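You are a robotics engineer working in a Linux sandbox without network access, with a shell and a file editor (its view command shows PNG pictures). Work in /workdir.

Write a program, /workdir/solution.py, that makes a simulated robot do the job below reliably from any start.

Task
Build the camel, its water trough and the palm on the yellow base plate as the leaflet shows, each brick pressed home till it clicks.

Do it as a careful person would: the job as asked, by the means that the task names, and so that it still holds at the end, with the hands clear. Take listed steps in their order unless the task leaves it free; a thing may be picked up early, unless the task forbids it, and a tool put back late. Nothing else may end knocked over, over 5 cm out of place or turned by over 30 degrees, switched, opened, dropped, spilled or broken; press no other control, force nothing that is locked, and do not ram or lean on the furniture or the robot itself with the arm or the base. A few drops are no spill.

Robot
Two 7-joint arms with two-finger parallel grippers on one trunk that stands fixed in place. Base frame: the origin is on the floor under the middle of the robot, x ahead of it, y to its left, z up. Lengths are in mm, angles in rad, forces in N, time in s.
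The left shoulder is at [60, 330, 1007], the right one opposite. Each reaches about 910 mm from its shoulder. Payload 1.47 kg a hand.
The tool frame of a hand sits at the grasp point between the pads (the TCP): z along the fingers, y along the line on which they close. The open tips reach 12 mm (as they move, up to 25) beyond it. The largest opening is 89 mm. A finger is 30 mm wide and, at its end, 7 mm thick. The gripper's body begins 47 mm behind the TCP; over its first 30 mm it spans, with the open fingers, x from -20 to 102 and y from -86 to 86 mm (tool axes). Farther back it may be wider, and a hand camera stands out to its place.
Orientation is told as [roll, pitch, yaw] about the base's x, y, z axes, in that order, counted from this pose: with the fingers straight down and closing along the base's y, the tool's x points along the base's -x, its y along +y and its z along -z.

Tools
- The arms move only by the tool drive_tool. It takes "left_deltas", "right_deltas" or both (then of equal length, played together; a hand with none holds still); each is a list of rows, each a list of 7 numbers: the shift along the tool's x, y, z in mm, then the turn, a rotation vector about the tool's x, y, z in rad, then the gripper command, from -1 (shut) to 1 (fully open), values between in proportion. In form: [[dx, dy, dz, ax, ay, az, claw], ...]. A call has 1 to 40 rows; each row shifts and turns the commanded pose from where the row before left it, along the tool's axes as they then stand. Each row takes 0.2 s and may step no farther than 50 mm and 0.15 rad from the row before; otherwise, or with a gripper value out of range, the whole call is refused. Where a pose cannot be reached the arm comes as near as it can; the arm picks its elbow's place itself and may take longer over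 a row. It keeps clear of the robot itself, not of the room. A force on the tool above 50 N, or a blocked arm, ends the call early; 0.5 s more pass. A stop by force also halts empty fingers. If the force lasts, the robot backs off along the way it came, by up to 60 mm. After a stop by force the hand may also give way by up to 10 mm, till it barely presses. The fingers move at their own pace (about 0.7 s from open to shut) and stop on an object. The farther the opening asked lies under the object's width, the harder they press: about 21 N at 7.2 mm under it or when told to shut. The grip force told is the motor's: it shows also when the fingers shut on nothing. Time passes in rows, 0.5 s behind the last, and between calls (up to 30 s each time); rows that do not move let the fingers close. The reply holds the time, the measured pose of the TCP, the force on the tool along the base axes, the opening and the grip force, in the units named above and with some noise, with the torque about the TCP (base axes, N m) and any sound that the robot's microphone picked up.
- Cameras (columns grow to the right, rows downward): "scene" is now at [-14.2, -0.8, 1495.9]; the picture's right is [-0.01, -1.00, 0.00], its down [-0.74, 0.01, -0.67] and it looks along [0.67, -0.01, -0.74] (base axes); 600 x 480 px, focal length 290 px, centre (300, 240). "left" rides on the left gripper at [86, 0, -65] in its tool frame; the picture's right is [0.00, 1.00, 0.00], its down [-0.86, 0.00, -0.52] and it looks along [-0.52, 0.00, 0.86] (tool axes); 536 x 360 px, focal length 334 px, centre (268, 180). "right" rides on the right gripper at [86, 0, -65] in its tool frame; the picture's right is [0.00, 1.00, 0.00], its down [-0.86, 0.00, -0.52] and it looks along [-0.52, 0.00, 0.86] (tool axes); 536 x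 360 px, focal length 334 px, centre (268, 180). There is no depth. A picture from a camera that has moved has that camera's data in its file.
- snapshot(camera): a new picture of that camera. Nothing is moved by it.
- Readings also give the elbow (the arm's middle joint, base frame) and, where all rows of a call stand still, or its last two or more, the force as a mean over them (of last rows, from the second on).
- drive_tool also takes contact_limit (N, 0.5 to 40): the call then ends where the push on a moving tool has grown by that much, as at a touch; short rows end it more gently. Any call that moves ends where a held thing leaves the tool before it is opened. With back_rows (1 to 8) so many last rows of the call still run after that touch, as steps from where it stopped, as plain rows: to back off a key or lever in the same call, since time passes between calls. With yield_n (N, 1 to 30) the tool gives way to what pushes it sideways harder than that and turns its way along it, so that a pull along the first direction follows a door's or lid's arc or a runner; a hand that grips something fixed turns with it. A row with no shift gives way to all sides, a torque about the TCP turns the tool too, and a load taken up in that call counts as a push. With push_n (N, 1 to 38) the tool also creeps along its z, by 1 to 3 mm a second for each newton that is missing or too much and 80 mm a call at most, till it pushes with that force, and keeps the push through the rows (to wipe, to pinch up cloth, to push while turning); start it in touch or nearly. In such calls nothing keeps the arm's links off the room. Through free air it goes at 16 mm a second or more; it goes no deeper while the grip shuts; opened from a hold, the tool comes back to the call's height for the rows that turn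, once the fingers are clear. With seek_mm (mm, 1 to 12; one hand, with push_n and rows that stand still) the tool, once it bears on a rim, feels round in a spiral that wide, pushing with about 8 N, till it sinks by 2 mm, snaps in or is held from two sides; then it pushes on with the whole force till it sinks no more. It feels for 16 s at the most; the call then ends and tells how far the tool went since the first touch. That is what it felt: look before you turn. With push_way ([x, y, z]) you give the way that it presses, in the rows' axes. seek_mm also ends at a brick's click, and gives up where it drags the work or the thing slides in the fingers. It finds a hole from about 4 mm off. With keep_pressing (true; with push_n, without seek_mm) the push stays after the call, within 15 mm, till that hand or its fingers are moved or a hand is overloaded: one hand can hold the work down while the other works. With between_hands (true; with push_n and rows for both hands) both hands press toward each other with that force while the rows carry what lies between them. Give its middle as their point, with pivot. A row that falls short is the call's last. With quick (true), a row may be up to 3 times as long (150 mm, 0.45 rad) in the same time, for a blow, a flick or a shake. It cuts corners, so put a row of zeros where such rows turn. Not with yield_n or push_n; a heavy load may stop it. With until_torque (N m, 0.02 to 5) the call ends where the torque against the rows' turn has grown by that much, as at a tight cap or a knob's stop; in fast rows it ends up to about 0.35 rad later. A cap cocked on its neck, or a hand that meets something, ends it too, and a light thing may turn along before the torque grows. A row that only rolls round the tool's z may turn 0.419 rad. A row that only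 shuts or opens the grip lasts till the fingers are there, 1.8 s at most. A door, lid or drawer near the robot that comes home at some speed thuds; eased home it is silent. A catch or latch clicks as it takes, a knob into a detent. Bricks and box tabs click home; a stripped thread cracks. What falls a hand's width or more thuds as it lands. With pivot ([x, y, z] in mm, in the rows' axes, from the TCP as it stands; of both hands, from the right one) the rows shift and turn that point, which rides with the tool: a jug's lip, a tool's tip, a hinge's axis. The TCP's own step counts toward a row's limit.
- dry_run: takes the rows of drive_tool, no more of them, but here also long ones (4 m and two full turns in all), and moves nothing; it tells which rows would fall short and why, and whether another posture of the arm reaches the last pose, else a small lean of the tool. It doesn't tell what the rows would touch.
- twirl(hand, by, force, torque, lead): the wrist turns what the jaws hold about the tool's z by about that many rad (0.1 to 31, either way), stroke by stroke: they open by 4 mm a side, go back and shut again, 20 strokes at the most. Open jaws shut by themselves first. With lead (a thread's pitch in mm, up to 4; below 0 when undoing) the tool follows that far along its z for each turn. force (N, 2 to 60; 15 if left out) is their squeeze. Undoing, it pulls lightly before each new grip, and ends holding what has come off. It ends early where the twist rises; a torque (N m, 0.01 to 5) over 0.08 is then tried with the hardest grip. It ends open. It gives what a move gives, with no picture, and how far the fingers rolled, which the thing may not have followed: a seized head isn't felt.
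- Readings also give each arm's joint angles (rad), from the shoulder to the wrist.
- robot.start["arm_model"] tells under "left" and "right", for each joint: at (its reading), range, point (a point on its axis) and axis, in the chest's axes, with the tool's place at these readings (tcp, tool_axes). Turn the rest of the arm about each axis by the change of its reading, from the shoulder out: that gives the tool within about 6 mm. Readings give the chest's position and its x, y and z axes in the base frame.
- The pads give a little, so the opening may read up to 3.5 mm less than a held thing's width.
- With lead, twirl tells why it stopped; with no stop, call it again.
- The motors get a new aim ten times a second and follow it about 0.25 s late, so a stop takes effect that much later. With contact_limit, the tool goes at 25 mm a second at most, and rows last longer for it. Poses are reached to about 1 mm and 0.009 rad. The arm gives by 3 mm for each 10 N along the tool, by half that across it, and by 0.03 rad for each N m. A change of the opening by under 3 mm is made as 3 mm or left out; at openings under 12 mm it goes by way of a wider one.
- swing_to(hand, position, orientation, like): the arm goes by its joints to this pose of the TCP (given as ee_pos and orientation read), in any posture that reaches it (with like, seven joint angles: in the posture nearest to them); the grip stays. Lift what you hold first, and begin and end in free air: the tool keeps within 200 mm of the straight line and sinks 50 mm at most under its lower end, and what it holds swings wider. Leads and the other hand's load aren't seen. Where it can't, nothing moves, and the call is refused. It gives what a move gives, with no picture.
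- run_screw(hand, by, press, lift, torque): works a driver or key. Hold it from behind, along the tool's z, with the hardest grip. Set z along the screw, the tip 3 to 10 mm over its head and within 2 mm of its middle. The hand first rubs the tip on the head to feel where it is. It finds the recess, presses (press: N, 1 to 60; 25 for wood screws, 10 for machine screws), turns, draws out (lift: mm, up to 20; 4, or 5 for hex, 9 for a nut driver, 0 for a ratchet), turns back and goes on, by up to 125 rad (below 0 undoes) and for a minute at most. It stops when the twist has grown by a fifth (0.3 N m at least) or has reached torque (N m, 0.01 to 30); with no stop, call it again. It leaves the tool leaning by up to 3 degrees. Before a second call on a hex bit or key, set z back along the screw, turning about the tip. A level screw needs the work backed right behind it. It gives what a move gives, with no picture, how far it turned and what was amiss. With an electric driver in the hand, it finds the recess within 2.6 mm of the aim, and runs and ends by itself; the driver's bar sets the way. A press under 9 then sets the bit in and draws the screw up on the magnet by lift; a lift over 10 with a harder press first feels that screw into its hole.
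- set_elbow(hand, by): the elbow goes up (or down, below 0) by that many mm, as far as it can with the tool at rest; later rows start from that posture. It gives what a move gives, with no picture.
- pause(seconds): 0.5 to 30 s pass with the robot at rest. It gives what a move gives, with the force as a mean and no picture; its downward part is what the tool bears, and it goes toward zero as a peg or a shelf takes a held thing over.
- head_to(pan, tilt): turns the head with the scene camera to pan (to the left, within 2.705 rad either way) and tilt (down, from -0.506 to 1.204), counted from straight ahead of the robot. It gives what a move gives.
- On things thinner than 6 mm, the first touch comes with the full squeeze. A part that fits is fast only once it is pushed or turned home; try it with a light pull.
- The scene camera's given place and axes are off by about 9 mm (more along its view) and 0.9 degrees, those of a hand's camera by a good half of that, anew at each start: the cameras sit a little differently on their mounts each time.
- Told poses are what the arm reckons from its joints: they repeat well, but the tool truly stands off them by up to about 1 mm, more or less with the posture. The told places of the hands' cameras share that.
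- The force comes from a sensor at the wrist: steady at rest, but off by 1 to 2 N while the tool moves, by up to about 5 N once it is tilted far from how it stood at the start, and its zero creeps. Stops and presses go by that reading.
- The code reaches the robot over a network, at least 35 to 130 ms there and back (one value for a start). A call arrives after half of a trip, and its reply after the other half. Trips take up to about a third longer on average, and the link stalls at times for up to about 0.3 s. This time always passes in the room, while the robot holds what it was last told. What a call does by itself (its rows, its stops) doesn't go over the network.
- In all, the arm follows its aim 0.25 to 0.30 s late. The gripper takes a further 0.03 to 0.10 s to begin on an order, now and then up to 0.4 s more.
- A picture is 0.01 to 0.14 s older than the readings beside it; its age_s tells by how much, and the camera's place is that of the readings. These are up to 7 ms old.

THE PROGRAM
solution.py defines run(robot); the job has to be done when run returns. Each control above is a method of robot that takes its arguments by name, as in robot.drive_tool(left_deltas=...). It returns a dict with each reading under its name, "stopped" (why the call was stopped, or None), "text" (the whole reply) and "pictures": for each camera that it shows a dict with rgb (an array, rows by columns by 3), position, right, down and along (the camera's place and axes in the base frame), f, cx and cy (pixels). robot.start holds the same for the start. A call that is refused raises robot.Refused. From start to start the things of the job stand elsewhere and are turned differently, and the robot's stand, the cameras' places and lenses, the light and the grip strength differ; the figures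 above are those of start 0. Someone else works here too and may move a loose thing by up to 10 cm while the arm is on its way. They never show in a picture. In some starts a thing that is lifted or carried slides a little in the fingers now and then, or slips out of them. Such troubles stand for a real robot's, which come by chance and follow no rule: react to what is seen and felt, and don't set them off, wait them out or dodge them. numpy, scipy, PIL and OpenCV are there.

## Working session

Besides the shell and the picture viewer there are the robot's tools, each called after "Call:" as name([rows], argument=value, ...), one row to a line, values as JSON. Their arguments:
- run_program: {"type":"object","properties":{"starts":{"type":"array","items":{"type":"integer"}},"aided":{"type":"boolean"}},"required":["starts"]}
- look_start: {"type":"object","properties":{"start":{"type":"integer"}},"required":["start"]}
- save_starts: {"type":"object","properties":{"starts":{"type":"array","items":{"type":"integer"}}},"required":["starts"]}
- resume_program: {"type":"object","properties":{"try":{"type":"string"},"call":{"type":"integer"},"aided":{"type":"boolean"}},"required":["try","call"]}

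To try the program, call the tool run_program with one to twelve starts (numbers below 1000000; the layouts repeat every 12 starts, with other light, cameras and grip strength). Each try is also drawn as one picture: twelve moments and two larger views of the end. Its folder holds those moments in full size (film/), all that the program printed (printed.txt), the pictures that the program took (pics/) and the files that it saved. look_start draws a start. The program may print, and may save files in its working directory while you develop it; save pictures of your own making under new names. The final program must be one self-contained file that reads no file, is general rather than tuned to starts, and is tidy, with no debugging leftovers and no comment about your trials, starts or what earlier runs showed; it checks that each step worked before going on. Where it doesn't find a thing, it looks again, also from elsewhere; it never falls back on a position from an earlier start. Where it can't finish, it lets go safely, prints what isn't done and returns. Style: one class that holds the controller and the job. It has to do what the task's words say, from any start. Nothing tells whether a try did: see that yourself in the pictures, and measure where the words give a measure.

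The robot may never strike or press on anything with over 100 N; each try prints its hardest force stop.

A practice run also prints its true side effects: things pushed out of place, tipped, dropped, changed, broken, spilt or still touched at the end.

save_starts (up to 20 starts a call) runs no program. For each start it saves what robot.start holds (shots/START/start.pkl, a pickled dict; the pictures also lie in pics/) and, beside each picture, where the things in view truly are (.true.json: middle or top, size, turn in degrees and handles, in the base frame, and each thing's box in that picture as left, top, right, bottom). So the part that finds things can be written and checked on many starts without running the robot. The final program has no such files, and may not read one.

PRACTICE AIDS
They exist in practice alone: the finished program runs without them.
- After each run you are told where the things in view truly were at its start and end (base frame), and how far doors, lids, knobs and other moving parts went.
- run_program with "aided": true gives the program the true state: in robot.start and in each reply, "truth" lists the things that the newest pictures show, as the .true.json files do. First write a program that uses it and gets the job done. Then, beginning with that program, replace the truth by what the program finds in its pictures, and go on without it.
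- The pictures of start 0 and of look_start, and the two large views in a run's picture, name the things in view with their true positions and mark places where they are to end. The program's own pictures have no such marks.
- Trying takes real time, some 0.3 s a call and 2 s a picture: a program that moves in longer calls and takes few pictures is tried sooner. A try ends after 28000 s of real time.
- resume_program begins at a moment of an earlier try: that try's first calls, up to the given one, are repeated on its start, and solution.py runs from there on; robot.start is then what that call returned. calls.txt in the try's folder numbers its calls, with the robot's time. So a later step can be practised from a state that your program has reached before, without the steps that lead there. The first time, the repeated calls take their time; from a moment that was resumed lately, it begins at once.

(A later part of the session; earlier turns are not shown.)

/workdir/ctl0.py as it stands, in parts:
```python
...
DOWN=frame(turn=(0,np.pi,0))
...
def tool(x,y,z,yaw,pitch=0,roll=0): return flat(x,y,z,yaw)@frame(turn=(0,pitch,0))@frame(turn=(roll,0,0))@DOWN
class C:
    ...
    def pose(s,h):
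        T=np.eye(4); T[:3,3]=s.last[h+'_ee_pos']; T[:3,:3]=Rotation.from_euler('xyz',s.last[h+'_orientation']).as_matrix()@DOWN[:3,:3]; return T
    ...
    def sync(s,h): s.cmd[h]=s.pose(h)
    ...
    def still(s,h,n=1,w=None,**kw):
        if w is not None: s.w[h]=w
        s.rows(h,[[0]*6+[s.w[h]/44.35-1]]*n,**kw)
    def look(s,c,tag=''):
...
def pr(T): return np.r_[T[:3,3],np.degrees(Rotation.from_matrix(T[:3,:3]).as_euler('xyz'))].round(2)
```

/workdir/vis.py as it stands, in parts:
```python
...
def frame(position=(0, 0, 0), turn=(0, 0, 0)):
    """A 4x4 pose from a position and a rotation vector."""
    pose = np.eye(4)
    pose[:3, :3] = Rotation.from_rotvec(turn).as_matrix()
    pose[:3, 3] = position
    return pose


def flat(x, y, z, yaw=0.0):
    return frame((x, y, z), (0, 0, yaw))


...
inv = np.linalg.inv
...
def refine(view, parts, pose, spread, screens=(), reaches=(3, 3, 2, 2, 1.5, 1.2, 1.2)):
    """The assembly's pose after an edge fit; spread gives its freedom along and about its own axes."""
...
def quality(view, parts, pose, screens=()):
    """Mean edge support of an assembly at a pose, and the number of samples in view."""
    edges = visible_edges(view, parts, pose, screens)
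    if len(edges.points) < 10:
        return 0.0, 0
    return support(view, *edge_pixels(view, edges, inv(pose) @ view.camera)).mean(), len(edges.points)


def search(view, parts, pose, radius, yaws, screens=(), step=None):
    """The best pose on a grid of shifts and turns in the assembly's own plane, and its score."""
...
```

Call:
run_program(starts=[0])

```text
start 0: the program ran to its end; ended at 314 s after 302 calls; force stops 1, the hardest at 50 N; side effects: none; picture: runs/005_start0/film.png
truly, at the start (base frame, mm): yellow base plate middle [703.0, -20.0, 745.0], turned -113.0 degrees; brown two-by-two brick middle [598.0, -106.0, 752.0], turned 91.0 degrees; brown two-by-two brick middle [632.0, -339.0, 752.0], turned -82.0 degrees; blue two-by-two brick middle [586.0, -197.0, 752.0], turned -76.0 degrees; orange two-by-two brick middle [758.0, 145.0, 752.0], turned -107.0 degrees; orange two-by-two brick middle [660.0, -197.0, 752.0], turned 97.0 degrees; orange two-by-eight brick middle [648.0, 274.0, 752.0], turned -97.0 degrees; orange two-by-two sloped brick middle [800.0, -174.0, 752.0], turned -70.0 degrees; red two-by-two brick middle [579.0, 357.0, 752.0], turned 107.0 degrees; orange two-by-two sloped brick middle [557.0, 294.0, 752.0], turned 94.0 degrees; orange two-by-two brick middle [690.0, -311.0, 752.0], turned -87.0 degrees; white two-by-two brick middle [637.0, -399.0, 752.0], turned -102.0 degrees; orange two-by-two brick middle [681.0, 467.0, 752.0], turned -113.0 degrees; orange two-by-three sloped brick middle [645.0, -463.0, 752.0], turned -108.0 degrees; brown two-by-two brick middle [724.0, 312.0, 752.0], turned 78.0 degrees; brown two-by-two brick middle [546.0, -322.0, 752.0], turned -83.0 degrees
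truly, at the end (base frame, mm): yellow base plate middle [599.0, 48.0, 745.0], turned -93.0 degrees; brown two-by-two brick middle [600.0, 64.0, 760.0], turned 87.0 degrees; brown two-by-two brick middle [632.0, -339.0, 752.0], turned -82.0 degrees; blue two-by-two brick middle [596.0, 0.0, 758.0], turned -93.0 degrees; orange two-by-two brick middle [758.0, 145.0, 752.0], turned -107.0 degrees; orange two-by-two brick middle [603.0, 128.0, 759.0], turned 87.0 degrees; orange two-by-eight brick middle [648.0, 274.0, 752.0], turned -97.0 degrees; orange two-by-two sloped brick middle [800.0, -174.0, 752.0], turned -70.0 degrees; red two-by-two brick middle [579.0, 357.0, 752.0], turned 107.0 degrees; orange two-by-two sloped brick middle [557.0, 294.0, 752.0], turned 94.0 degrees; orange two-by-two brick middle [690.0, -311.0, 752.0], turned -87.0 degrees; orange two-by-two brick middle [681.0, 467.0, 752.0], turned -113.0 degrees; brown two-by-two brick middle [724.0, 312.0, 752.0], turned 78.0 degrees; brown two-by-two brick middle [600.0, -56.0, 762.0], turned -93.0 degrees; brown two-by-two brick middle [582.0, 189.0, 752.0], turned -64.0 degrees; brown two-by-two brick middle [576.0, 439.0, 752.0], turned 97.0 degrees
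 -1.7, 15.0]  
   -14 [-1.24  2.22 -0.15 -0.08  0.21  3.11] [-5.2, -2.8, 20.9]  
   -18 [-2.42  3.94 -0.05  0.38  0.1   3.22] [-4.2, -2.9, 24.6]  
   -21 [-2.6   4.05 -0.16  0.44  0.04  3.56] [-8.2, -4.2, 30.7]  
held [ 2.56  0.45 29.92 -0.2  -6.12  0.07] (np.float64(0.1540932100158451), 151) plate [602.42  43.31 740.     0.     0.   -91.75] (np.float64(-0.06838936138066527), 589)
want (0, 0, 2) got [-0.41 -0.71  5.41  0.3  -0.1   1.89]
   3 [-0.22 -0.4   3.21  0.3  -0.1   1.89] [-0.1, -0.4, 0.6]  
   1 [-0.13 -0.07  2.11  0.36 -0.1   1.89] [-0.3, -0.6, 2.8]  
   -2 [-0.35  0.42  2.11  0.36 -0.1   1.89] [-2.1, -1.1, 7.5]  
   -6 [-1.02  1.26  2.04  0.47  0.19  1.87] [-4.2, -1.1, 13.3]  
   -10 [-1.45  2.11  2.14  0.59  0.19  1.86] [-5.2, -2.5, 19.2]  
   -14 [-1.84  3.32  2.16  0.82  0.3   1.78] [-6.5, -3.4, 24.8]  
   -18 [-2.22  3.98  2.07  0.99  0.42  1.93] [-7.9, -3.6, 30.2]  
   -21 [-2.66  5.17  2.17  0.99  0.42  1.93] [-8.6, -4.5, 34.5]  
held [ 2.24  0.48 29.44 -0.13 -6.73  0.08] (np.float64(0.1278279594171345), 149) plate [602.92  43.45 740.     0.     0.   -91.71] (np.float64(-0.07708138530566855), 596)
want (0, 0, 1) got [-0.34  0.53  5.53  0.01  0.09  0.83]
   3 [-0.43  0.43  3.43  0.01  0.09  0.83] [-0.1, -0.2, 0.5]  
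   1 [-0.57  0.69  2.74  0.12  0.15  0.82] [-0.1, -0.4, 2.6]  
   -2 [-0.57  0.74  2.64  0.24  0.15  0.8 ] [-1.3, -1.2, 7.2]  
   -6 [-0.99  1.59  2.64  0.35  0.15  0.79] [-3.7, -2.3, 13.2]  
   -10 [-1.64  2.56  2.67  0.52  0.38  0.77] [-4.7, -2.4, 18.5]  
   -14 [-2.06  3.47  2.67  0.75  0.38  0.74] [-6.6, -3.6, 24.4]  
   -18 [-2.92  6.63  0.29  1.15  0.49  0.93] [-3.0, -1.7, 25.5]  
   -21 [-2.91  6.64  0.29  1.15  0.49  0.81] [-6.1, -3.0, 30.5]  
held [ 3.97 -0.17 27.49 -0.15 -5.06  0.07] (np.float64(0.08450637062949616), 145) plate [603.5   42.54 740.     0.     0.   -92.73] (np.float64(-0.07090832338572584), 587)
want (0, 0, 0) got [-0.19  1.03  4.75  0.03 -0.19 -0.03]
   3 [ 0.    1.14  3.85  0.03 -0.19 -0.03] [-0.5, -0.6, 2.6]  
   1 [-0.05  1.1   3.86  0.14 -0.07 -0.04] [-0.3, -1.0, 5.5]  
   -2 [-0.16  1.23  3.86  0.03 -0.08  0.08] [-2.5, -2.2, 10.4]  
   -6 [-1.29  3.03  4.07  0.14  0.04  0.07] [-4.1, -2.6, 16.0]  
   -10 [-1.79  3.95  3.99  0.43  0.15  0.05] [-4.7, -3.0, 20.8]  
   -14 [-2.79  5.18  2.    0.83  0.27  0.13] [-6.4, -2.9, 25.0]  
   -18 [-2.96  5.98  1.91  0.83  0.33  0.13] [-8.2, -3.8, 29.7]  
   -21 [-3.03  6.33  1.92  0.94  0.44  0.12] [-9.5, -4.0, 34.1]  
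after [-1.35  0.42  2.88 -0.34 -2.29 -0.58]
```

```bash
cd /workdir; cat $(ls -d runs/* | tail -1)/printed.txt | sed 's/np.float[0-9]*//g; s/  */ /g' | cut -c1-200
```

```text
cal [ 3.848 -0.042 3.999 -0.001 -0.007 -0.004 0.873 0.779 -0.003] 0.18372128206354776
[ 703.38 -21.11 740. 0. 0. -113.18]
plate [600.21 39.79 740. 0. 0. -89.89]
brick [ 586.57 -198.87 740. 0. 0. -75.94] ((0.7901252284917675), 208)
held [-0.29 0.03 31.09 -0.2 -0.18 0.12] ((0.724652565221438), 150) plate [600.13 40.13 740. 0. 0. -89.88] ((0.7760573782449388), 602)
want (0, 0, 0) got [-0.76 0.21 6.01 -0.31 0.33 0.15]
 3 [-0.76 0.48 4.51 -0.2 0.33 0.15] [0.5, 0.0, 1.9] 
 1 [-0.86 0.18 4.51 -0.2 0.33 0.15] [-1.5, -1.2, 5.6] 
 -2 [-1.36 1.1 4.61 0.03 0.33 0.15] [-2.8, -1.6, 9.6] 
 -6 [-1.76 1.8 4.61 0.03 0.33 0.15] [-3.2, -2.0, 14.8] 
 -10 [-2.16 2.13 4.01 0.09 0.33 0.03] [-5.3, -2.9, 19.8] 
 -14 [-2.46 3.23 -0.89 0.26 0.9 0.26] [-2.5, -2.2, 16.6] {'heard': 'click'} ['heard: click']
after [-0.38 -0.04 0.95 -0.22 0.03 0.16]
brick [ 660.1 -198.28 740. 0. 0. -82.74] ((0.8052246458820272), 208)
held [-0.01 -0.02 30.54 -0.23 -0.33 0.14] ((0.7014124480597429), 147) plate [599. 40.17 740. 0. 0. -89.82] ((0.7395502984846091), 408)
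want (2, 0, 0) got [ 2.29 -0.14 5.56 0.11 -0.15 -0.1 ]
 3 [ 1.76 0.43 5.06 0.23 0.07 -0.1 ] [-0.7, -1.0, 3.6] 
 1 [ 1.1 0.89 5.16 0.34 0.19 -0.1 ] [-1.1, -1.0, 5.5] 
 -2 [ 0.94 0.99 5.16 0.34 0.3 -0.1 ] [-1.9, -1.7, 8.8] 
 -6 [ 0.35 1.59 5.16 0.34 0.3 -0.04] [-3.2, -2.8, 14.0] 
 -10 [ 0.05 1.99 5.06 0.34 0.3 -0.04] [-4.2, -3.8, 18.5] 
 -14 [-0.85 3.25 5.06 0.63 0.3 -0.05] [-4.6, -3.9, 23.0] 
 -18 [-1.54 4.05 3.47 0.63 0.48 0.07] [-6.0, -4.7, 26.1] 
 -21 [-1.8 3.91 2.27 0.74 0.59 0.07] [-5.6, -4.5, 28.3] 
held [-1.03 0.27 28.39 0.04 -0.5 0.08] ((0.738541311558842), 141) plate [600.07 40.11 740. 0. 0. -89.69] ((0.7418871052170563), 378)
want (1.5, 0, 0) got [ 1.89 -0.01 5.5 -0.32 0.19 0.41]
 3 [ 1.69 0.15 4.4 -0.21 0.19 0.41] [-0.1, -0.2, 2.3] 
 1 [ 1.24 0.55 4.4 -0.21 0.3 0.41] [-1.2, -1.1, 5.2] 
 -2 [0.68 1.29 4.3 0.08 0.42 0.4 ] [-1.3, -1.7, 8.1] 
 -6 [0.09 2.03 4.4 0.13 0.42 0.4 ] [-3.3, -2.7, 13.4] 
 -10 [-0.61 2.34 4.5 0.36 0.42 0.29] [-3.8, -3.7, 18.1] 
 -14 [-0.87 2.6 4.5 0.48 0.53 0.4 ] [-5.0, -4.5, 22.8] 
 -18 [-1.59 3.6 4.2 0.48 0.59 0.4 ] [-6.0, -5.0, 27.4] 
 -21 [-2.28 4.04 3.7 0.54 0.76 0.46] [-6.3, -5.9, 29.9] 
held [-0.48 0.22 27.57 -0.03 -0.14 0.21] ((0.7351448644478978), 141) plate [600.12 41.16 740. 0. 0. -89.53] ((0.7404342068565468), 372)
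want (1, 0, 0) got [ 1.03 -0.18 5.43 -0.26 -0.15 -0.18]
 3 [ 0.73 0.08 4.63 -0.14 -0.14 -0.18] [-0.2, -0.1, 2.6] 
 1 [ 0.38 0.38 4.63 -0.14 -0.03 -0.18] [-1.4, -0.9, 5.3] 
 -2 [ 0.1 0.67 4.52 0.03 0.14 -0.18] [-2.1, -1.9, 8.6] 
 -6 [-1.13 2.33 4.42 0.14 0.43 -0.12] [-1.8, -1.5, 12.7] 
 -10 [-1.53 2.73 4.32 0.14 0.66 -0.01] [-3.1, -3.0, 17.1] 
 -14 [-1.79 2.74 1.33 0.14 0.14 -0.07] [-1.2, -1.7, 18.1] 
 -18 [-1.79 2.74 1.33 0.14 0.14 -0.07] [-4.6, -4.6, 24.1] 
 -21 [-1.88 2.84 1.33 0.14 0.14 -0.07] [-6.1, -5.9, 28.3] 
held [-0.82 0.18 27.88 -0.01 -0.04 0.28] ((0.6700658481360323), 141) plate [598.96 42. 740. 0. 0. -89.77] ((0.21928811124822295), 361)
want (0.6, 0, 0) got [-0.04 -0.77 5.12 0.18 0.08 -0.01]
 3 [-0.24 -0.47 2.82 0.18 0.08 -0.01] [0.0, 0.1, 0.1] 
 1 [-0.18 -0.67 1.32 0.18 -0.04 -0.01] [-0.3, 0.1, 0.9] 
 -2 [-0.38 -0.39 1.22 0.12 -0.04 -0.01] [-1.3, -0.8, 4.5] 
 -6 [-0.73 0.14 1.02 0.18 0.08 -0.01] [-2.7, -1.1, 9.1] 
 -10 [-1.19 0.64 1.02 0.18 0.19 -0.01] [-3.2, -2.6, 13.9] 
 -14 [-1.61 1.24 1.12 0.18 0.25 0.11] [-3.1, -2.1, 18.2] 
 -18 [-1.71 1.6 1.12 0.29 0.25 0.11] [-5.4, -4.4, 23.7] 
 -21 [-2.57 2.4 1.02 0.29 0.37 0.11] [-6.0, -4.9, 26.9] 
held [-1.21 0.48 27.92 0.14 -0.38 0.2 ] ((0.7062208508950991), 139) plate [597.94 42.46 740. 0. 0. -89.74] ((0.1972639730834615), 360)
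want (0.3, 0, 0) got [-0.17 -0.13 4.97 -0.43 0.3 0.04]
 3 [-0.11 -0.02 2.87 -0.43 0.19 0.04] [-0.3, 0.1, 0.2] 
 1 [-0.28 0. 1.17 -0.37 0.13 0.04] [-0.2, 0.3, 1.3] 
 -2 [-0.58 0.62 1.07 -0.14 0.13 -0.02] [-0.8, -0.3, 4.5] 
 -6 [-0.63 0.62 1.07 -0.14 0.25 -0.02] [-2.1, -1.2, 9.4] 
 -10 [-0.86 1.27 1.07 -0.03 0.31 -0.07] [-3.7, -2.7, 14.3] 
 -14 [-1.61 1.88 1.17 -0.03 0.42 0.04] [-4.3, -3.3, 18.6] 
 -18 [-2.01 2.51 1.07 0.03 0.42 0.04] [-4.6, -4.6, 23.5] 
 -21 [-2.37 2.81 1.07 0.03 0.54 0.04] [-5.7, -5.6, 27.0] 
held [-1.07 0.21 27.77 0.19 -0.35 0.14] ((0.6735551677576964), 138) plate [597.42 43.52 740. 0. 0. -90.01] ((0.19042181585216933), 360)
want (0, 0, 0) got [ 0.05 0.06 5.22 -0.02 -0.07 -0.14]
 3 [-0.45 0.16 3.02 -0.02 -0.07 -0.14] [-0.2, 0.1, 0.1] 
 1 [-0.55 0.36 1.32 -0.02 -0.07 -0.14] [-0.2, 0.1, 1.0] 
 -2 [-0.85 0.66 1.32 -0.02 -0.07 -0.14] [-1.3, -0.8, 4.7] 
 -6 [-1.05 0.86 1.42 -0.02 -0.07 -0.14] [-2.6, -1.4, 9.5] 
 -10 [-1.41 1.31 1.42 0.1 0.05 -0.14] [-3.0, -3.0, 14.2] 
 -14 [-2.26 2.21 1.42 0.1 0.16 -0.03] [-2.9, -2.8, 18.2] 
 -18 [-2.56 2.51 1.32 0.1 0.16 -0.03] [-4.9, -4.8, 23.3] 
 -21 [-3.09 3.21 1.32 0.1 0.22 0.09] [-6.0, -5.2, 27.5] 
after [ 0. -0.03 1.55 -0.14 -0.32 -0.09]
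brick [ 598.47 -107.1 740. 0. 0. -89.34] ((0.7762355014976167), 208)
held [-0.24 0.17 30.47 -0.03 -0.94 -0.08] ((0.6943038423428061), 150) plate [598.29 44.61 740. 0. 0. -90.62] ((0.7845634709011674), 662)
want (0, 2, 0) got [-0.95 1.96 4.94 0.15 0.15 -0.17]
 3 [-1.02 2.06 4.73 0.15 0.09 -0.23] [-0.9, -0.6, 3.1] 
 1 [-1.43 2.96 5.03 0.15 0.09 -0.23] [-1.8, -1.3, 6.0] 
 -2 [-1.46 2.99 5.04 0.21 0.15 -0.12] [-2.3, -1.4, 9.8] 
 -6 [-1.7 3.45 4.93 0.15 0.03 -0.12] [-3.9, -2.5, 14.8] 
 -10 [-2.94 4.69 4.44 0.44 0.26 -0.12] [-4.9, -3.6, 19.5] 
 -14 [-3.33 5.21 4.24 0.67 0.43 -0.07] [-5.7, -4.2, 23.4] 
 -18 [-4.33 6.43 3.04 0.72 0.78 -0.13] [-5.8, -4.2, 27.4] 
 -21 [-4.63 6.83 2.54 0.72 0.78 -0.01] [-7.1, -5.3, 30.1] 
held [-1.26 0.79 28.41 0.23 -1.85 -0.06] ((0.6895893136379636), 144) plate [599.89 44.69 740. 0. 0. -90.64] ((0.7846752090027405), 638)
want (0, 1.5, 0) got [-0.42 1.67 5.76 -0.11 0.27 0.4 ]
 3 [-0.36 1.47 4.46 -0.12 0.15 0.4 ] [-0.9, -0.7, 3.8] 
 1 [-0.72 1.76 4.46 -0.11 0.27 0.4 ] [-1.3, -0.9, 5.1] 
 -2 [-0.83 2.26 4.36 -0.11 0.27 0.4 ] [-2.1, -1.4, 10.0] 
 -6 [-1.7 3.58 4.36 -0.06 0.38 0.39] [-3.7, -2.5, 15.0] 
 -10 [-1.93 4.08 4.36 -0.06 0.44 0.39] [-5.3, -3.3, 20.4] 
 -14 [-2.8 5.28 4.47 0.17 0.56 0.39] [-6.1, -4.4, 24.7] 
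 -18 [-2.96 5.54 4.37 0.29 0.67 0.38] [-7.2, -4.9, 28.6] 
 -21 [-3.73 6.52 4.07 0.46 0.78 0.38] [-6.9, -3.9, 27.0] 
 t 172.2 [605.4, 64.3, 775.9] [0.007, 0.04, -1.578] F [-0.2, -0.1, 1.6] M [-0.13, 0.1, 0.0] w 31.5 g 20.5 stopped in row 1 (right hand): the force on the tool passed its limit at 50 N (the reading {'s
held [-1.02 0.57 28.15 0.52 -2.05 -0.28] ((0.7339516552737051), 143) plate [599.79 44.95 740. 0. 0. -90.81] ((0.16750715568217894), 595)
want (0, 1, 0) got [ 0.2 1.41 5.83 0.01 0.13 -0.15]
 3 [ 0.1 1.41 3.23 0.01 0.13 -0.15] [-0.1, 0.0, -0.1] 
 1 [ 0.19 1.81 1.43 0.01 0.13 -0.04] [-0.2, 0.0, 1.1] 
 -2 [-0.12 2.09 1.33 -0.22 0.13 -0.03] [-1.2, -0.8, 4.6] 
 -6 [-0.92 2.58 1.33 -0.22 0.13 -0.03] [-2.4, -2.1, 10.2] 
 -10 [-1.22 3.54 1.23 -0.11 0.3 -0.03] [-3.8, -2.2, 15.2] 
 -14 [-1.63 4.03 1.23 -0.11 0.3 -0.03] [-5.2, -3.6, 20.4] 
 -18 [-2.87 6.03 1.14 0.12 0.53 0.19] [-2.9, -2.1, 23.7] 
 -21 [-2.87 6.03 1.14 0.12 0.53 0.19] [-6.5, -4.0, 28.3] 
held [-1.15 0.31 27.93 0.64 -2.1 -0.33] ((0.7410229441113942), 142) plate [599.25 44.95 740. 0. 0. -90.84] ((0.07216941399836292), 626)
want (0, 0.6, 0) got [-0.36 0.72 6.65 -0. -0.33 -0.47]
 3 [-0.06 0.57 3.55 -0.12 -0.32 -0.47] [-0.3, -0.3, -0.3] 
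 1 [-0.32 0.67 1.35 -0.12 -0.21 -0.47] [-0.1, -0.1, 0.7] 
 -2 [-0.57 1.01 1.25 -0.23 -0.32 -0.46] [-1.2, -1.0, 4.9] 
 -6 [-1.08 1.96 1.45 -0.12 -0.32 -0.47] [-2.8, -1.4, 10.4] 
 -10 [-1.45 2.75 1.35 -0.12 -0.21 -0.47] [-4.0, -2.4, 15.6] 
 -14 [-1.55 3.01 1.35 -0. -0.21 -0.47] [-5.4, -3.0, 20.7] 
 -18 [-2.66 5.12 1.45 0.06 -0.04 -0.47] [-5.9, -3.6, 25.1] 
 -21 [-2.66 5.12 1.45 0.06 -0.04 -0.47] [-6.4, -4.3, 28.7] 
held [-1. 0.5 28.15 0.78 -2.03 -0.34] ((0.7359386286373649), 141) plate [598.86 45.13 740. 0. 0. -90.87] ((0.07531095477693958), 620)
want (0, 0.3, 0) got [ 0.15 0.83 5.14 -0.08 -0.03 0.08]
 3 [ 0.15 0.83 2.54 -0.08 -0.03 0.08] [-0.1, -0.2, -0.2] 
 1 [-0.19 0.83 1.44 -0.08 -0.15 0.08] [-0.3, -0.4, 1.8] 
 -2 [-0.39 1.04 1.34 -0.25 -0.15 0.09] [-1.1, -1.1, 5.4] 
 -6 [-0.87 2.04 1.24 -0.25 -0.03 0.09] [-1.0, -0.6, 9.9] 
 -10 [-1.27 2.53 1.24 -0.25 -0.03 0.09] [-4.1, -2.7, 16.0] 
 -14 [-1.81 3.08 1.24 -0.14 0.03 0.08] [-4.5, -2.4, 20.6] 
 -18 [-2.41 4. 1.04 -0.08 0.2 0.08] [-6.9, -4.2, 26.1] 
 -21 [-2.54 4.2 0.94 -0.08 0.26 0.2 ] [-7.7, -4.5, 29.7] 
held [-0.89 0.49 27.68 0.87 -2.23 -0.34] ((0.741379643445786), 141) plate [598.54 45.15 740. 0. 0. -90.69] ((0.07575499016637308), 613)
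want (0, 0, 0) got [0.43 0.09 5.32 0.23 0.29 0.28]
 3 [0.39 0.19 2.82 0.23 0.17 0.28] [-0.1, 0.0, -0.1] 
 1 [0.24 0.23 2.32 0.12 0.06 0.28] [-0.4, -0.2, 2.1] 
 -2 [0.08 0.61 2.12 0.06 0.17 0.29] [-1.8, -1.1, 6.7] 
 -6 [-0.23 1.25 1.71 -0.05 0.17 0.29] [-2.2, -0.9, 11.4] 
 -10 [-0.33 1.49 1.71 -0.17 0.17 0.29] [-4.4, -2.5, 17.2] 
 -14 [-1.1 2.74 1.61 -0.05 0.29 0.29] [-5.2, -3.1, 20.8] 
 -18 [-1.87 3.64 1.82 0.18 0.4 0.4 ] [-7.0, -4.6, 27.0] 
 -21 [-2.31 4.51 1.82 0.12 0.46 0.4 ] [-6.4, -4.3, 29.0] 
after [ 0.17 -1.59 0.93 0.55 0.8 -0.66]
brick [ 546.65 -323.54 740. 0. 0. -83.24] ((0.7581779024825881), 208)
held [-0.44 0.06 31.65 -0.14 -0.21 0.04] ((0.6713215943433651), 151) plate [600.05 44.85 740. 0. 0. -91.03] ((-0.01106319691423198), 607)
want (0, 0, 8) got [ 0.23 0.16 5.75 0.09 -0.09 8.03]
 3 [ 0.22 0.49 4.25 0.14 -0.09 8.03] [-0.2, -0.3, 2.2] 
 1 [-0.05 0.88 4.25 0.14 0.02 8.03] [-1.6, -1.2, 5.9] 
 -2 [-0.05 0.88 4.15 0.14 0.02 8.03] [-2.1, -0.8, 9.9] 
 -6 [-0.46 1.67 4.35 0.14 0.02 8.03] [-4.4, -2.0, 16.0] 
 -10 [-0.93 3.02 4.35 0.26 0.08 7.97] [-5.9, -3.0, 21.4] 
 -14 [-2.05 4.17 3.75 0.43 0.42 8.08] [-6.8, -3.4, 26.4] 
 -18 [-2.46 5.06 0.65 0.43 0.42 7.97] [-6.2, -3.0, 27.2] 
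 -21 [-2.57 5.16 0.45 0.43 0.42 8.08] [-8.5, -3.6, 32.0] 
held [-2.64 -0.04 34.33 -0.16 -4.93 0.01] ((0.08495813285771098), 154) plate [601.15 43.99 740. 0. 0. -91.84] ((-0.04487655645675052), 604)
want (0, 0, 5) got [-0.3 0.16 5.07 -0.35 0.05 5.25]
 3 [-0.29 -0.07 2.77 -0.24 0.05 5.24] [0.1, -0.3, 0.4] 
 1 [-0.3 0.03 0.77 -0.24 0.05 5.24] [0.1, -0.4, 0.4] 
 -2 [-0.15 0.41 -0.93 -0.12 -0.06 5.23] [-0.5, -0.9, 3.1] 
 -6 [-0.42 1.37 -1.23 0.16 -0.01 5.15] [-2.2, -1.5, 8.5] 
 -10 [-1.03 2.52 -1.53 0.45 -0.06 5.18] [-2.3, -1.2, 13.1] 
 -14 [-1.22 3.06 -1.63 0.68 -0.12 5.11] [-5.1, -2.9, 19.7] 
 -18 [-2.06 4.13 -1.43 0.68 -0.12 5.11] [-6.0, -3.4, 25.2] 
 -21 [-2.25 4.85 -2.03 0.56 -0.01 5.23] [-6.6, -2.4, 27.8] 
held [-0.75 0.43 32.12 -0.16 -7.18 0.08] ((0.09480177707601004), 154) plate [601.19 43.38 740. 0. 0. -91.45] ((-0.08891586154601906), 589)
want (0, 0, 3) got [-0.1 -0.44 5.14 -0.25 0.1 3.01]
 3 [-0.11 -0.14 3.04 -0.25 0.1 3.01] [0.0, -0.2, 0.3] 
 1 [ 0.09 -0.14 0.64 -0.25 0.1 3.01] [-0.1, -0.3, 0.4] 
 -2 [-0.31 -0.05 0.04 -0.25 0.1 3.01] [-1.2, -0.9, 4.3] 
 -6 [-0.52 0.35 0.04 -0.25 0.1 3.01] [-2.3, -1.8, 9.4] 
 -10 [-1.01 1.4 -0.05 -0.13 0.21 3. ] [-3.3, -1.7, 15.0] 
 -14 [-1.24 2.22 -0.15 -0.08 0.21 3.11] [-5.2, -2.8, 20.9] 
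 -18 [-2.42 3.94 -0.05 0.38 0.1 3.22] [-4.2, -2.9, 24.6] 
 -21 [-2.6 4.05 -0.16 0.44 0.04 3.56] [-8.2, -4.2, 30.7] 
held [ 2.56 0.45 29.92 -0.2 -6.12 0.07] ((0.1540932100158451), 151) plate [602.42 43.31 740. 0. 0. -91.75] ((-0.06838936138066527), 589)
want (0, 0, 2) got [-0.41 -0.71 5.41 0.3 -0.1 1.89]
 3 [-0.22 -0.4 3.21 0.3 -0.1 1.89] [-0.1, -0.4, 0.6] 
 1 [-0.13 -0.07 2.11 0.36 -0.1 1.89] [-0.3, -0.6, 2.8] 
 -2 [-0.35 0.42 2.11 0.36 -0.1 1.89] [-2.1, -1.1, 7.5] 
 -6 [-1.02 1.26 2.04 0.47 0.19 1.87] [-4.2, -1.1, 13.3] 
 -10 [-1.45 2.11 2.14 0.59 0.19 1.86] [-5.2, -2.5, 19.2] 
 -14 [-1.84 3.32 2.16 0.82 0.3 1.78] [-6.5, -3.4, 24.8] 
 -18 [-2.22 3.98 2.07 0.99 0.42 1.93] [-7.9, -3.6, 30.2] 
 -21 [-2.66 5.17 2.17 0.99 0.42 1.93] [-8.6, -4.5, 34.5] 
held [ 2.24 0.48 29.44 -0.13 -6.73 0.08] ((0.1278279594171345), 149) plate [602.92 43.45 740. 0. 0. -91.71] ((-0.07708138530566855), 596)
want (0, 0, 1) got [-0.34 0.53 5.53 0.01 0.09 0.83]
 3 [-0.43 0.43 3.43 0.01 0.09 0.83] [-0.1, -0.2, 0.5] 
 1 [-0.57 0.69 2.74 0.12 0.15 0.82] [-0.1, -0.4, 2.6] 
 -2 [-0.57 0.74 2.64 0.24 0.15 0.8 ] [-1.3, -1.2, 7.2] 
 -6 [-0.99 1.59 2.64 0.35 0.15 0.79] [-3.7, -2.3, 13.2] 
 -10 [-1.64 2.56 2.67 0.52 0.38 0.77] [-4.7, -2.4, 18.5] 
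 -14 [-2.06 3.47 2.67 0.75 0.38 0.74] [-6.6, -3.6, 24.4] 
 -18 [-2.92 6.63 0.29 1.15 0.49 0.93] [-3.0, -1.7, 25.5] 
 -21 [-2.91 6.64 0.29 1.15 0.49 0.81] [-6.1, -3.0, 30.5] 
held [ 3.97 -0.17 27.49 -0.15 -5.06 0.07] ((0.08450637062949616), 145) plate [603.5 42.54 740. 0. 0. -92.73] ((-0.07090832338572584), 587)
want (0, 0, 0) got [-0.19 1.03 4.75 0.03 -0.19 -0.03]
 3 [ 0. 1.14 3.85 0.03 -0.19 -0.03] [-0.5, -0.6, 2.6] 
 1 [-0.05 1.1 3.86 0.14 -0.07 -0.04] [-0.3, -1.0, 5.5] 
 -2 [-0.16 1.23 3.86 0.03 -0.08 0.08] [-2.5, -2.2, 10.4] 
 -6 [-1.29 3.03 4.07 0.14 0.04 0.07] [-4.1, -2.6, 16.0] 
 -10 [-1.79 3.95 3.99 0.43 0.15 0.05] [-4.7, -3.0, 20.8] 
 -14 [-2.79 5.18 2. 0.83 0.27 0.13] [-6.4, -2.9, 25.0] 
 -18 [-2.96 5.98 1.91 0.83 0.33 0.13] [-8.2, -3.8, 29.7] 
 -21 [-3.03 6.33 1.92 0.94 0.44 0.12] [-9.5, -4.0, 34.1] 
after [-1.35 0.42 2.88 -0.34 -2.29 -0.58]
```

```bash
cd /workdir
cat > e4.py <<'E'
def run(robot):
    c=C(robot); h='right'; d=np.radians; log=[]
    rng=np.random.default_rng(0)
    def go(T,tag,**kw):
        c.go(h,T,**kw); L=c.last
        log.append(dict(tag=tag,cmd=T,pose=c.pose(h),q=L[h+'_joint angles'],F=L[h+'_force'],M=L[h+'_moment'],t=L['clock'],stop=L['stopped'],chest=L['chest position']))
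    X=(590,30)
    go(tool(*X,850,d(-90)),'far',w=30)
    for i in range(5):
        o=rng.uniform(-1.5,1.5,2)
        go(tool(X[0]+o[0],X[1]+o[1],830,d(-90)),'up',hold=0)
        go(tool(X[0]+o[0],X[1]+o[1],800,d(-90)),'down30',hold=0)
        go(tool(X[0]+o[0],X[1]+o[1],800,d(-90)),'still',hold=0)
        for z in (797,794): go(tool(X[0]+o[0],X[1]+o[1],z,d(-90)),'down3',hold=0)
        go(tool(X[0]+o[0],X[1]+o[1],794,d(-90)),'still',hold=0)
        go(tool(X[0]+o[0],X[1]+o[1],788,d(-90)),'slow',hold=0,step=1.5,contact_limit=5)
    for X in ((590,30),(540,-20)):
        go(tool(*X,770,d(-90)),'p')
        for z in (766,762,758,754,750,746,742): go(tool(*X,z,d(-90)),'press',hold=1)
        go(tool(*X,770,d(-90)),'p',step=7)
    pickle.dump(log,open('log.pkl','wb'))
E
cat vis.py ctl0.py e4.py > solution.py
```

```text
(no output)
```

Call:
run_program(starts=[1,2])

```text
start 1: the program ran to its end; ended at 63 s after 54 calls; force stops 0; side effects: none; picture: runs/006_start1/film.png
truly, at the start (base frame, mm): yellow base plate middle [729.0, 21.0, 745.0], turned -96.0 degrees; brown two-by-two brick middle [617.0, -134.0, 752.0], turned 58.0 degrees; brown two-by-two brick middle [782.0, -197.0, 752.0], turned -60.0 degrees; blue two-by-two brick middle [599.0, -214.0, 752.0], turned -72.0 degrees; orange two-by-two brick middle [727.0, 248.0, 752.0], turned -92.0 degrees; orange two-by-two brick middle [804.0, -287.0, 752.0], turned 79.0 degrees; orange two-by-eight brick middle [639.0, 312.0, 752.0], turned -93.0 degrees; orange two-by-two sloped brick middle [700.0, -156.0, 752.0], turned -95.0 degrees; red two-by-two brick middle [545.0, 345.0, 752.0], turned 99.0 degrees; orange two-by-two sloped brick middle [573.0, 232.0, 752.0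], turned 103.0 degrees; orange two-by-two brick middle [643.0, -277.0, 752.0], turned -96.0 degrees; white two-by-two brick middle [639.0, -346.0, 752.0], turned -58.0 degrees; orange two-by-two brick middle [639.0, 463.0, 752.0], turned -71.0 degrees; orange two-by-three sloped brick middle [666.0, -460.0, 752.0], turned -77.0 degrees; brown two-by-two brick middle [777.0, 302.0, 752.0], turned 89.0 degrees; brown two-by-two brick middle [545.0, -361.0, 752.0], turned -89.0 degrees
truly, at the end (base frame, mm): yellow base plate middle [729.0, 21.0, 745.0], turned -96.0 degrees; brown two-by-two brick middle [617.0, -134.0, 752.0], turned 58.0 degrees; brown two-by-two brick middle [782.0, -197.0, 752.0], turned -60.0 degrees; blue two-by-two brick middle [599.0, -214.0, 752.0], turned -72.0 degrees; orange two-by-two brick middle [727.0, 248.0, 752.0], turned -92.0 degrees; orange two-by-eight brick middle [639.0, 312.0, 752.0], turned -93.0 degrees; orange two-by-two sloped brick middle [700.0, -156.0, 752.0], turned -95.0 degrees; red two-by-two brick middle [545.0, 345.0, 752.0], turned 99.0 degrees; orange two-by-two sloped brick middle [573.0, 232.0, 752.0], turned 103.0 degrees; orange two-by-two brick middle [643.0, -277.0, 752.0], turned -96.0 degrees; white two-by-two brick middle [639.0, -346.0, 752.0], turned -58.0 degrees; orange two-by-two brick middle [639.0, 463.0, 752.0], turned -71.0 degrees; brown two-by-two brick middle [777.0, 302.0, 752.0], turned 89.0 degrees; brown two-by-two brick middle [545.0, -361.0, 752.0], turned -89.0 degrees; brown two-by-two brick middle [646.0, 148.0, 752.0], turned -106.0 degrees; brown two-by-two brick middle [555.0, 406.0, 752.0], turned 85.0 degrees
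 t 51.7 [593.9, 31.8, 765.1] [0.006, 0.0, -1.573] F [-0.8, -0.3, 2.3] M [-0.05, 0.06, 0.01] w 29.6 g 0.3 stopped in row 2 (right hand): the held thing left the tool; the commanded pose is now the {'stopped in row 2 (right hand)': 'the held thing left the tool; the commanded pose is now the measured one'}
 t 62.7 [540.6, -20.6, 769.1] [-0.003, -0.002, -1.571] F [-0.1, 0.2, 0.2] M [-0.03, -0.01, 0.01] w 29.6 g 0.0 stopped in row 5 (right hand): the held thing left the tool; the commanded pose is now the {'stopped in row 5 (right hand)': 'the held thing left the tool; the commanded pose is now the measured one'}

start 2: the program ran to its end; ended at 62 s after 54 calls; force stops 0; side effects: none; picture: runs/006_start2/film.png
truly, at the start (base frame, mm): yellow base plate middle [717.0, -10.0, 745.0], turned -122.0 degrees; brown two-by-two brick middle [651.0, -199.0, 752.0], turned 73.0 degrees; brown two-by-two brick middle [716.0, -377.0, 752.0], turned -67.0 degrees; blue two-by-two brick middle [570.0, -95.0, 752.0], turned -126.0 degrees; orange two-by-two brick middle [718.0, 232.0, 752.0], turned -76.0 degrees; orange two-by-two brick middle [736.0, -288.0, 752.0], turned 82.0 degrees; orange two-by-eight brick middle [773.0, 227.0, 752.0], turned -88.0 degrees; orange two-by-two sloped brick middle [732.0, -217.0, 752.0], turned -73.0 degrees; red two-by-two brick middle [590.0, 353.0, 752.0], turned 94.0 degrees; orange two-by-two sloped brick middle [658.0, 229.0, 752.0], turned 95.0 degrees; orange two-by-two brick middle [551.0, -208.0, 752.0], turned -70.0 degrees; white two-by-two brick middle [667.0, -307.0, 752.0], turned -90.0 degrees; orange two-by-two brick middle [643.0, 360.0, 752.0], turned -105.0 degrees; orange two-by-three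 sloped brick middle [572.0, -452.0, 752.0], turned -104.0 degrees; brown two-by-two brick middle [666.0, 289.0, 752.0], turned 86.0 degrees; brown two-by-two brick middle [588.0, -365.0, 752.0], turned -104.0 degrees
truly, at the end (base frame, mm): yellow base plate middle [717.0, -10.0, 745.0], turned -122.0 degrees; brown two-by-two brick middle [651.0, -199.0, 752.0], turned 73.0 degrees; blue two-by-two brick middle [570.0, -95.0, 752.0], turned -126.0 degrees; orange two-by-two brick middle [718.0, 232.0, 752.0], turned -76.0 degrees; orange two-by-eight brick middle [773.0, 227.0, 752.0], turned -88.0 degrees; orange two-by-two sloped brick middle [732.0, -217.0, 752.0], turned -73.0 degrees; red two-by-two brick middle [590.0, 353.0, 752.0], turned 94.0 degrees; orange two-by-two sloped brick middle [658.0, 229.0, 752.0], turned 95.0 degrees; orange two-by-two brick middle [551.0, -208.0, 752.0], turned -70.0 degrees; white two-by-two brick middle [667.0, -307.0, 752.0], turned -90.0 degrees; orange two-by-two brick middle [643.0, 360.0, 752.0], turned -105.0 degrees; brown two-by-two brick middle [666.0, 289.0, 752.0], turned 86.0 degrees; brown two-by-two brick middle [588.0, -365.0, 752.0], turned -104.0 degrees; brown two-by-two brick middle [580.0, 195.0, 752.0], turned -56.0 degrees; brown two-by-two brick middle [621.0, 462.0, 752.0], turned 85.0 degrees; green two-by-four brick middle [727.0, 394.0, 752.0], turned 61.0 degrees
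 t 47.3 [593.1, 30.4, 765.0] [0.002, 0.0, -1.572] F [-0.7, -0.2, 1.5] M [-0.02, 0.04, -0.01] w 30.4 g 0.4 stopped in row 2 (right hand): the held thing left the tool; the commanded pose is now the {'stopped in row 2 (right hand)': 'the held thing left the tool; the commanded pose is now the measured one'}
 t 61.7 [540.6, -19.6, 768.8] [0.003, 0.002, -1.574] F [0.5, 0.4, 0.0] M [-0.04, 0.07, -0.01] w 30.0 g 0.1 stopped in row 5 (right hand): the held thing left the tool; the commanded pose is now the {'stopped in row 5 (right hand)': 'the held thing left the tool; the commanded pose is now the measured one'}
```

```bash
cd /workdir; ls runs; python3 -c "
import pickle,glob,numpy as np
from scipy.spatial.transform import Rotation
np.set_printoptions(precision=2,suppress=True,linewidth=200)
for l in pickle.load(open(sorted(glob.glob('runs/*/log.pkl'))[-2],'rb')):
    print(l['tag'],l['t'],l['pose'][:3,3]-l['cmd'][:3,3],(Rotation.from_matrix(l['pose'][:3,:3]@l['cmd'][:3,:3].T).as_rotvec()*1000).round(0),*((l['F'],l['M']) if l['tag']=='press' else ()))
"
```

```text
002_start0
003_start0
004_start0
005_start0
006_start1
006_start2
far 3.2 [-0.1  0.  -0.8] [-3.  3. -3.]
up 4.1 [0.59 0.19 0.5 ] [-2.  2. -3.]
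down30 5.0 [-0.41  0.19 -0.7 ] [-3.  3. -3.]
still 5.8 [-0.21 -0.01 -0.2 ] [-3.  3. -3.]
down3 6.6 [-0.21  0.19 -0.6 ] [-3.  3. -3.]
down3 7.5 [-0.31 -0.01 -0.2 ] [-3.  3. -3.]
still 8.3 [-0.21 -0.01  0.1 ] [-3.  3. -3.]
slow 9.7 [ 0.09 -0.21 -0.7 ] [-3.  3. -3.]
up 10.8 [0.38 0.15 0.  ] [-3.  3. -3.]
down30 12.5 [0.58 0.65 0.8 ] [-3.  2. -3.]
still 14.1 [ 0.28  0.55 -0.3 ] [-3.  3. -3.]
down3 14.9 [ 0.28  0.45 -0.8 ] [-3.  3. -3.]
down3 15.7 [ 0.68 -0.45 -0.6 ] [-3.  3. -3.]
still 16.5 [ 0.58 -0.45 -0.3 ] [-3.  3. -3.]
slow 17.9 [ 0.48 -0.35  0.1 ] [-3.  3. -3.]
up 19.0 [ 0.26  0.16 -1.  ] [-3.  3. -3.]
down30 20.6 [ 0.36 -0.14  0.7 ] [-3.  2. -3.]
still 22.2 [ 0.36 -0.04 -0.6 ] [-3.  3. -3.]
down3 23.0 [-0.04 -0.14 -1.  ] [-3.  3. -3.]
down3 23.9 [ 0.36 -0.14 -0.1 ] [-3.  3. -3.]
still 24.7 [ 0.26 -0.24 -0.1 ] [-3.  3. -3.]
slow 26.1 [ 0.36  0.16 -0.4 ] [-3.  3. -3.]
up 27.1 [-0.22 -0.59 -0.7 ] [-2.  0. -2.]
down30 28.1 [-0.22 -0.49 -0.5 ] [-2.  0. -3.]
still 28.9 [-0.12 -0.39 -0.3 ] [-2.  0. -1.]
down3 29.7 [-0.12 -0.09 -0.2 ] [-2.  0. -1.]
down3 30.5 [-0.22 -0.19 -0.4 ] [-2.  0. -1.]
still 31.4 [-0.12 -0.19 -0.1 ] [-2. -2. -1.]
slow 32.8 [-0.32 -0.19 -1.  ] [-2.  0. -1.]
up 33.9 [-0.13 -0.11  0.3 ] [-0. -2. -1.]
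down30 34.7 [1.17 0.59 2.3 ] [ 2. -4. -1.]
still 35.5 [ 0.37 -0.31 -0.6 ] [-2. -1. -1.]
down3 36.4 [ 0.07 -0.01 -0.7 ] [-2.  0. -1.]
down3 37.2 [ 0.37 -0.11 -0.1 ] [-0. -1. -1.]
still 38.0 [ 0.37 -0.11 -0.4 ] [-2.  0. -1.]
slow 39.4 [ 0.47 -0.01  0.1 ] [-2.  0. -1.]
p 40.4 [ 0.  -0.6 -0.3] [-2.  0. -1.]
press 41.4 [-0.1 -0.7 -0.4] [-2.  0. -1.] [0.0, 0.4, 0.2] [-0.06, 0.0, 0.01]
press 42.4 [0.7 0.2 2.9] [ 0.  0. -1.] [-2.2, -1.4, 4.8] [-0.05, 0.06, 0.02]
press 43.4 [1.2 0.2 6.9] [ 0.  0. -1.] [-4.8, -3.3, 10.6] [-0.1, 0.15, 0.02]
press 45.0 [ 3.7  1.5 10.5] [ 4. -7. -2.] [-2.9, -3.0, 15.2] [-0.24, 0.2, 0.04]
press 46.0 [ 4.2  1.5 14.4] [ 5. -2. -1.] [-3.4, -2.4, 18.5] [-0.28, 0.25, 0.0]
press 47.9 [ 4.9  1.6 19. ] [-0. -5. -0.] [-5.6, -5.4, 26.5] [-0.21, 0.55, -0.02]
press 49.8 [ 5.4  1.5 22.6] [ 4. -7. -0.] [-6.4, -5.5, 30.5] [-0.38, 0.45, 0.0]
p 51.7 [ 3.9  1.8 -4.9] [-0. -6. -2.]
p 52.9 [ 0.6 -0.2 -1.4] [ 0.  2. -1.]
press 53.9 [ 0.8 -0.1 -0.8] [-0.  2.  1.] [0.0, 0.3, 0.2] [-0.04, 0.0, 0.0]
press 55.0 [ 1.2 -0.1  3. ] [ 0.  2. -1.] [-1.9, -1.4, 7.0] [-0.1, 0.06, 0.0]
press 56.0 [1.6 0.  6.9] [ 0.  4. -1.] [-4.4, -3.5, 13.8] [-0.15, 0.21, 0.02]
press 57.5 [ 2.1  0.6 11.2] [-0. -2. -1.] [-9.6, -5.8, 23.9] [-0.17, 0.58, 0.05]
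press 59.3 [ 4.8  0.8 14.9] [ 2. -2. -1.] [-5.0, -4.6, 25.5] [-0.45, 0.43, 0.01]
press 60.3 [ 5.   0.8 18.8] [ 2.  2. -1.] [-8.1, -7.1, 32.7] [-0.35, 0.51, 0.04]
press 61.3 [ 5.2  0.8 22.7] [ 2.  2. -1.] [-9.5, -8.7, 39.1] [-0.42, 0.67, 0.06]
p 62.7 [ 0.6 -0.6 -0.9] [-2.  3. -0.]
```

```bash
cd /workdir; ls -la --time-style=full-iso runs/006_start1 runs/006_start2 runs/005_start0| grep -v "^d\|total" | cut -c24-; sed -n 1,22p runs/005_start0/calls.txt | tr '\n' ';'
cat > e5.py <<'E'
def run(robot):
    c=C(robot); h='right'; d=np.radians; I=np.eye(4); plate=[('plate',I)]
    c.mount[h]=frame((3.848,-0.042,3.999),(-0.001,-0.007,-0.004)); P=flat(600.2,39.8,740,d(-89.9))
    parts=list(plate); b=[('2x2',I)]
    jobs=[((586,-197,-76),48,0,(0,0,0),'step'),((660,-197,-83),96,0,(1.5,0,0),'seek'),((598,-106,-89),96,1,(0,1.5,0),'seek'),((546,-322,-83),96,2,(0,0,0),'step'),
          ((632,-339,-82),96,3,(-1,-1,0),'seek'),((690,-311,-87),96,4,(0,0,0),'seek'),((637,-399,-102),96,5,(1,1,0),'seek')]
    for (x,y,yaw),col,lev,(ox,oy,oa),how in jobs:
        B=flat(x,y,740,d(yaw)); G=tool(0,0,33 if lev==0 else 29,0); z0=40+19.2*lev
        c.go(h,frame((0,0,z0))@B@G,w=44); c.go(h,frame((0,0,40))@B@G); v=c.look(h,'pre'); B,_=search(v,b,B,4,[0]); B=refine(v,b,B,[3,3,0,0,0,.05]); print('brick',pr(B),quality(v,b,B))
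        c.go(h,B@G); c.still(h,3,w=0); H=inv(c.pose(h))@B; c.go(h,frame((0,0,z0))@B@G)
        T=flat(col,0,6.4+19.2*lev)
        c.go(h,frame((0,0,33))@P@T@inv(H)); c.go(h,frame((0,0,12))@P@T@inv(H))
        v=c.look(h,'hover'); Bh=refine(v,b,v.tool@H,[3,1,3,.01,.05,.01]); H=inv(v.tool)@Bh
        P,_=search(v,parts,P,5,d([-1,0,1]),[('2x2',Bh)])
        P=refine(v,parts,P,[3,3,0,0,0,.03],[('2x2',Bh)]); print('held',pr(H@DOWN),quality(v,b,Bh),'plate',pr(P),quality(v,parts,P,[('2x2',Bh)]))
        W=P@T@flat(ox,oy,0,d(oa))@inv(H)
        def rep(tag): L=c.last; print('  ',tag,L['clock'],pr(inv(P@T)@c.pose(h)@H),L[h+'_force'],L.get('heard',''))
        c.go(h,frame((0,0,6))@W); rep('want %s'%((ox,oy,oa),))
        if how=='step':
            for dz in np.arange(4,-16,-1.5):
                c.go(h,frame((-0.3*min(0,dz-1)*-0.83,-0.3*min(0,dz-1)*-0.55,dz))@W,step=3,hold=0); rep(dz)
                if 'heard' in c.last or c.last[h+'_force'][2]>21: break
        else:
            c.go(h,frame((0,0,4.5))@W,hold=0); rep('near')
            c.still(h,2,push_n=20,seek_mm=3); rep('seek'); print({k:v for k,v in c.last.items() if isinstance(v,str) and k!='text'}); c.sync(h)
        parts.append(('2x2',T))
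        c.look(h,'pressed')
        c.still(h,2,w=44); rep('open'); c.sync(h); c.go(h,frame((0,0,45))@c.cmd[h]@frame(turn=Rotation.from_matrix((inv(c.cmd[h])@W)[:3,:3]).as_rotvec()))
        v=c.look(h,'after'); P,_=search(v,parts,P,8,d([-2,0,2])); P=refine(v,parts,P,[3,3,0,0,0,.03]); print('after',pr(P),quality(v,parts,P),pr(inv(P@T)@refine(v,b,P@T,[3,3,3,.03,.03,.03])))
E
cat vis.py ctl0.py e5.py > solution.py
```

```text
t     6685 1970-01-01 00:00:00.000000000 +0000 calls.txt
t  1267745 1970-01-01 00:00:00.000000000 +0000 film.png
t    15183 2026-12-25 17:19:43.791488963 +0000 printed.txt
t 18544597 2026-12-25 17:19:43.663488963 +0000 shots.pkl
t    19793 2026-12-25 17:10:10.468386502 +0000 solution.py


t    1117 1970-01-01 00:00:00.000000000 +0000 calls.txt
t 1202218 1970-01-01 00:00:00.000000000 +0000 film.png
t   28207 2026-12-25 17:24:39.612803699 +0000 log.pkl
t     617 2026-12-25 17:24:39.607488963 +0000 printed.txt
t   18261 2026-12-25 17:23:29.032273598 +0000 solution.py


t    1118 1970-01-01 00:00:00.000000000 +0000 calls.txt
t 1130894 1970-01-01 00:00:00.000000000 +0000 film.png
t   28207 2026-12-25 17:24:39.002061015 +0000 log.pkl
t     615 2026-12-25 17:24:38.995488963 +0000 printed.txt
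t   18261 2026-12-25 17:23:28.625318738 +0000 solution.py
1 2.7 s drive_tool;2 2.8 s snapshot;3 6.5 s drive_tool;4 6.5 s snapshot;5 10.2 s drive_tool;6 10.3 s snapshot;7 14.0 s drive_tool;8 14.1 s snapshot;9 17.8 s drive_tool;10 20.8 s drive_tool;11 21.9 s drive_tool;12 23.7 s drive_tool;13 24.8 s drive_tool;14 26.6 s drive_tool;15 28.2 s drive_tool;16 29.7 s drive_tool;17 30.9 s drive_tool;18 31.0 s snapshot;19 32.8 s drive_tool;20 32.9 s snapshot;21 34.3 s drive_tool;22 36.1 s drive_tool;
```

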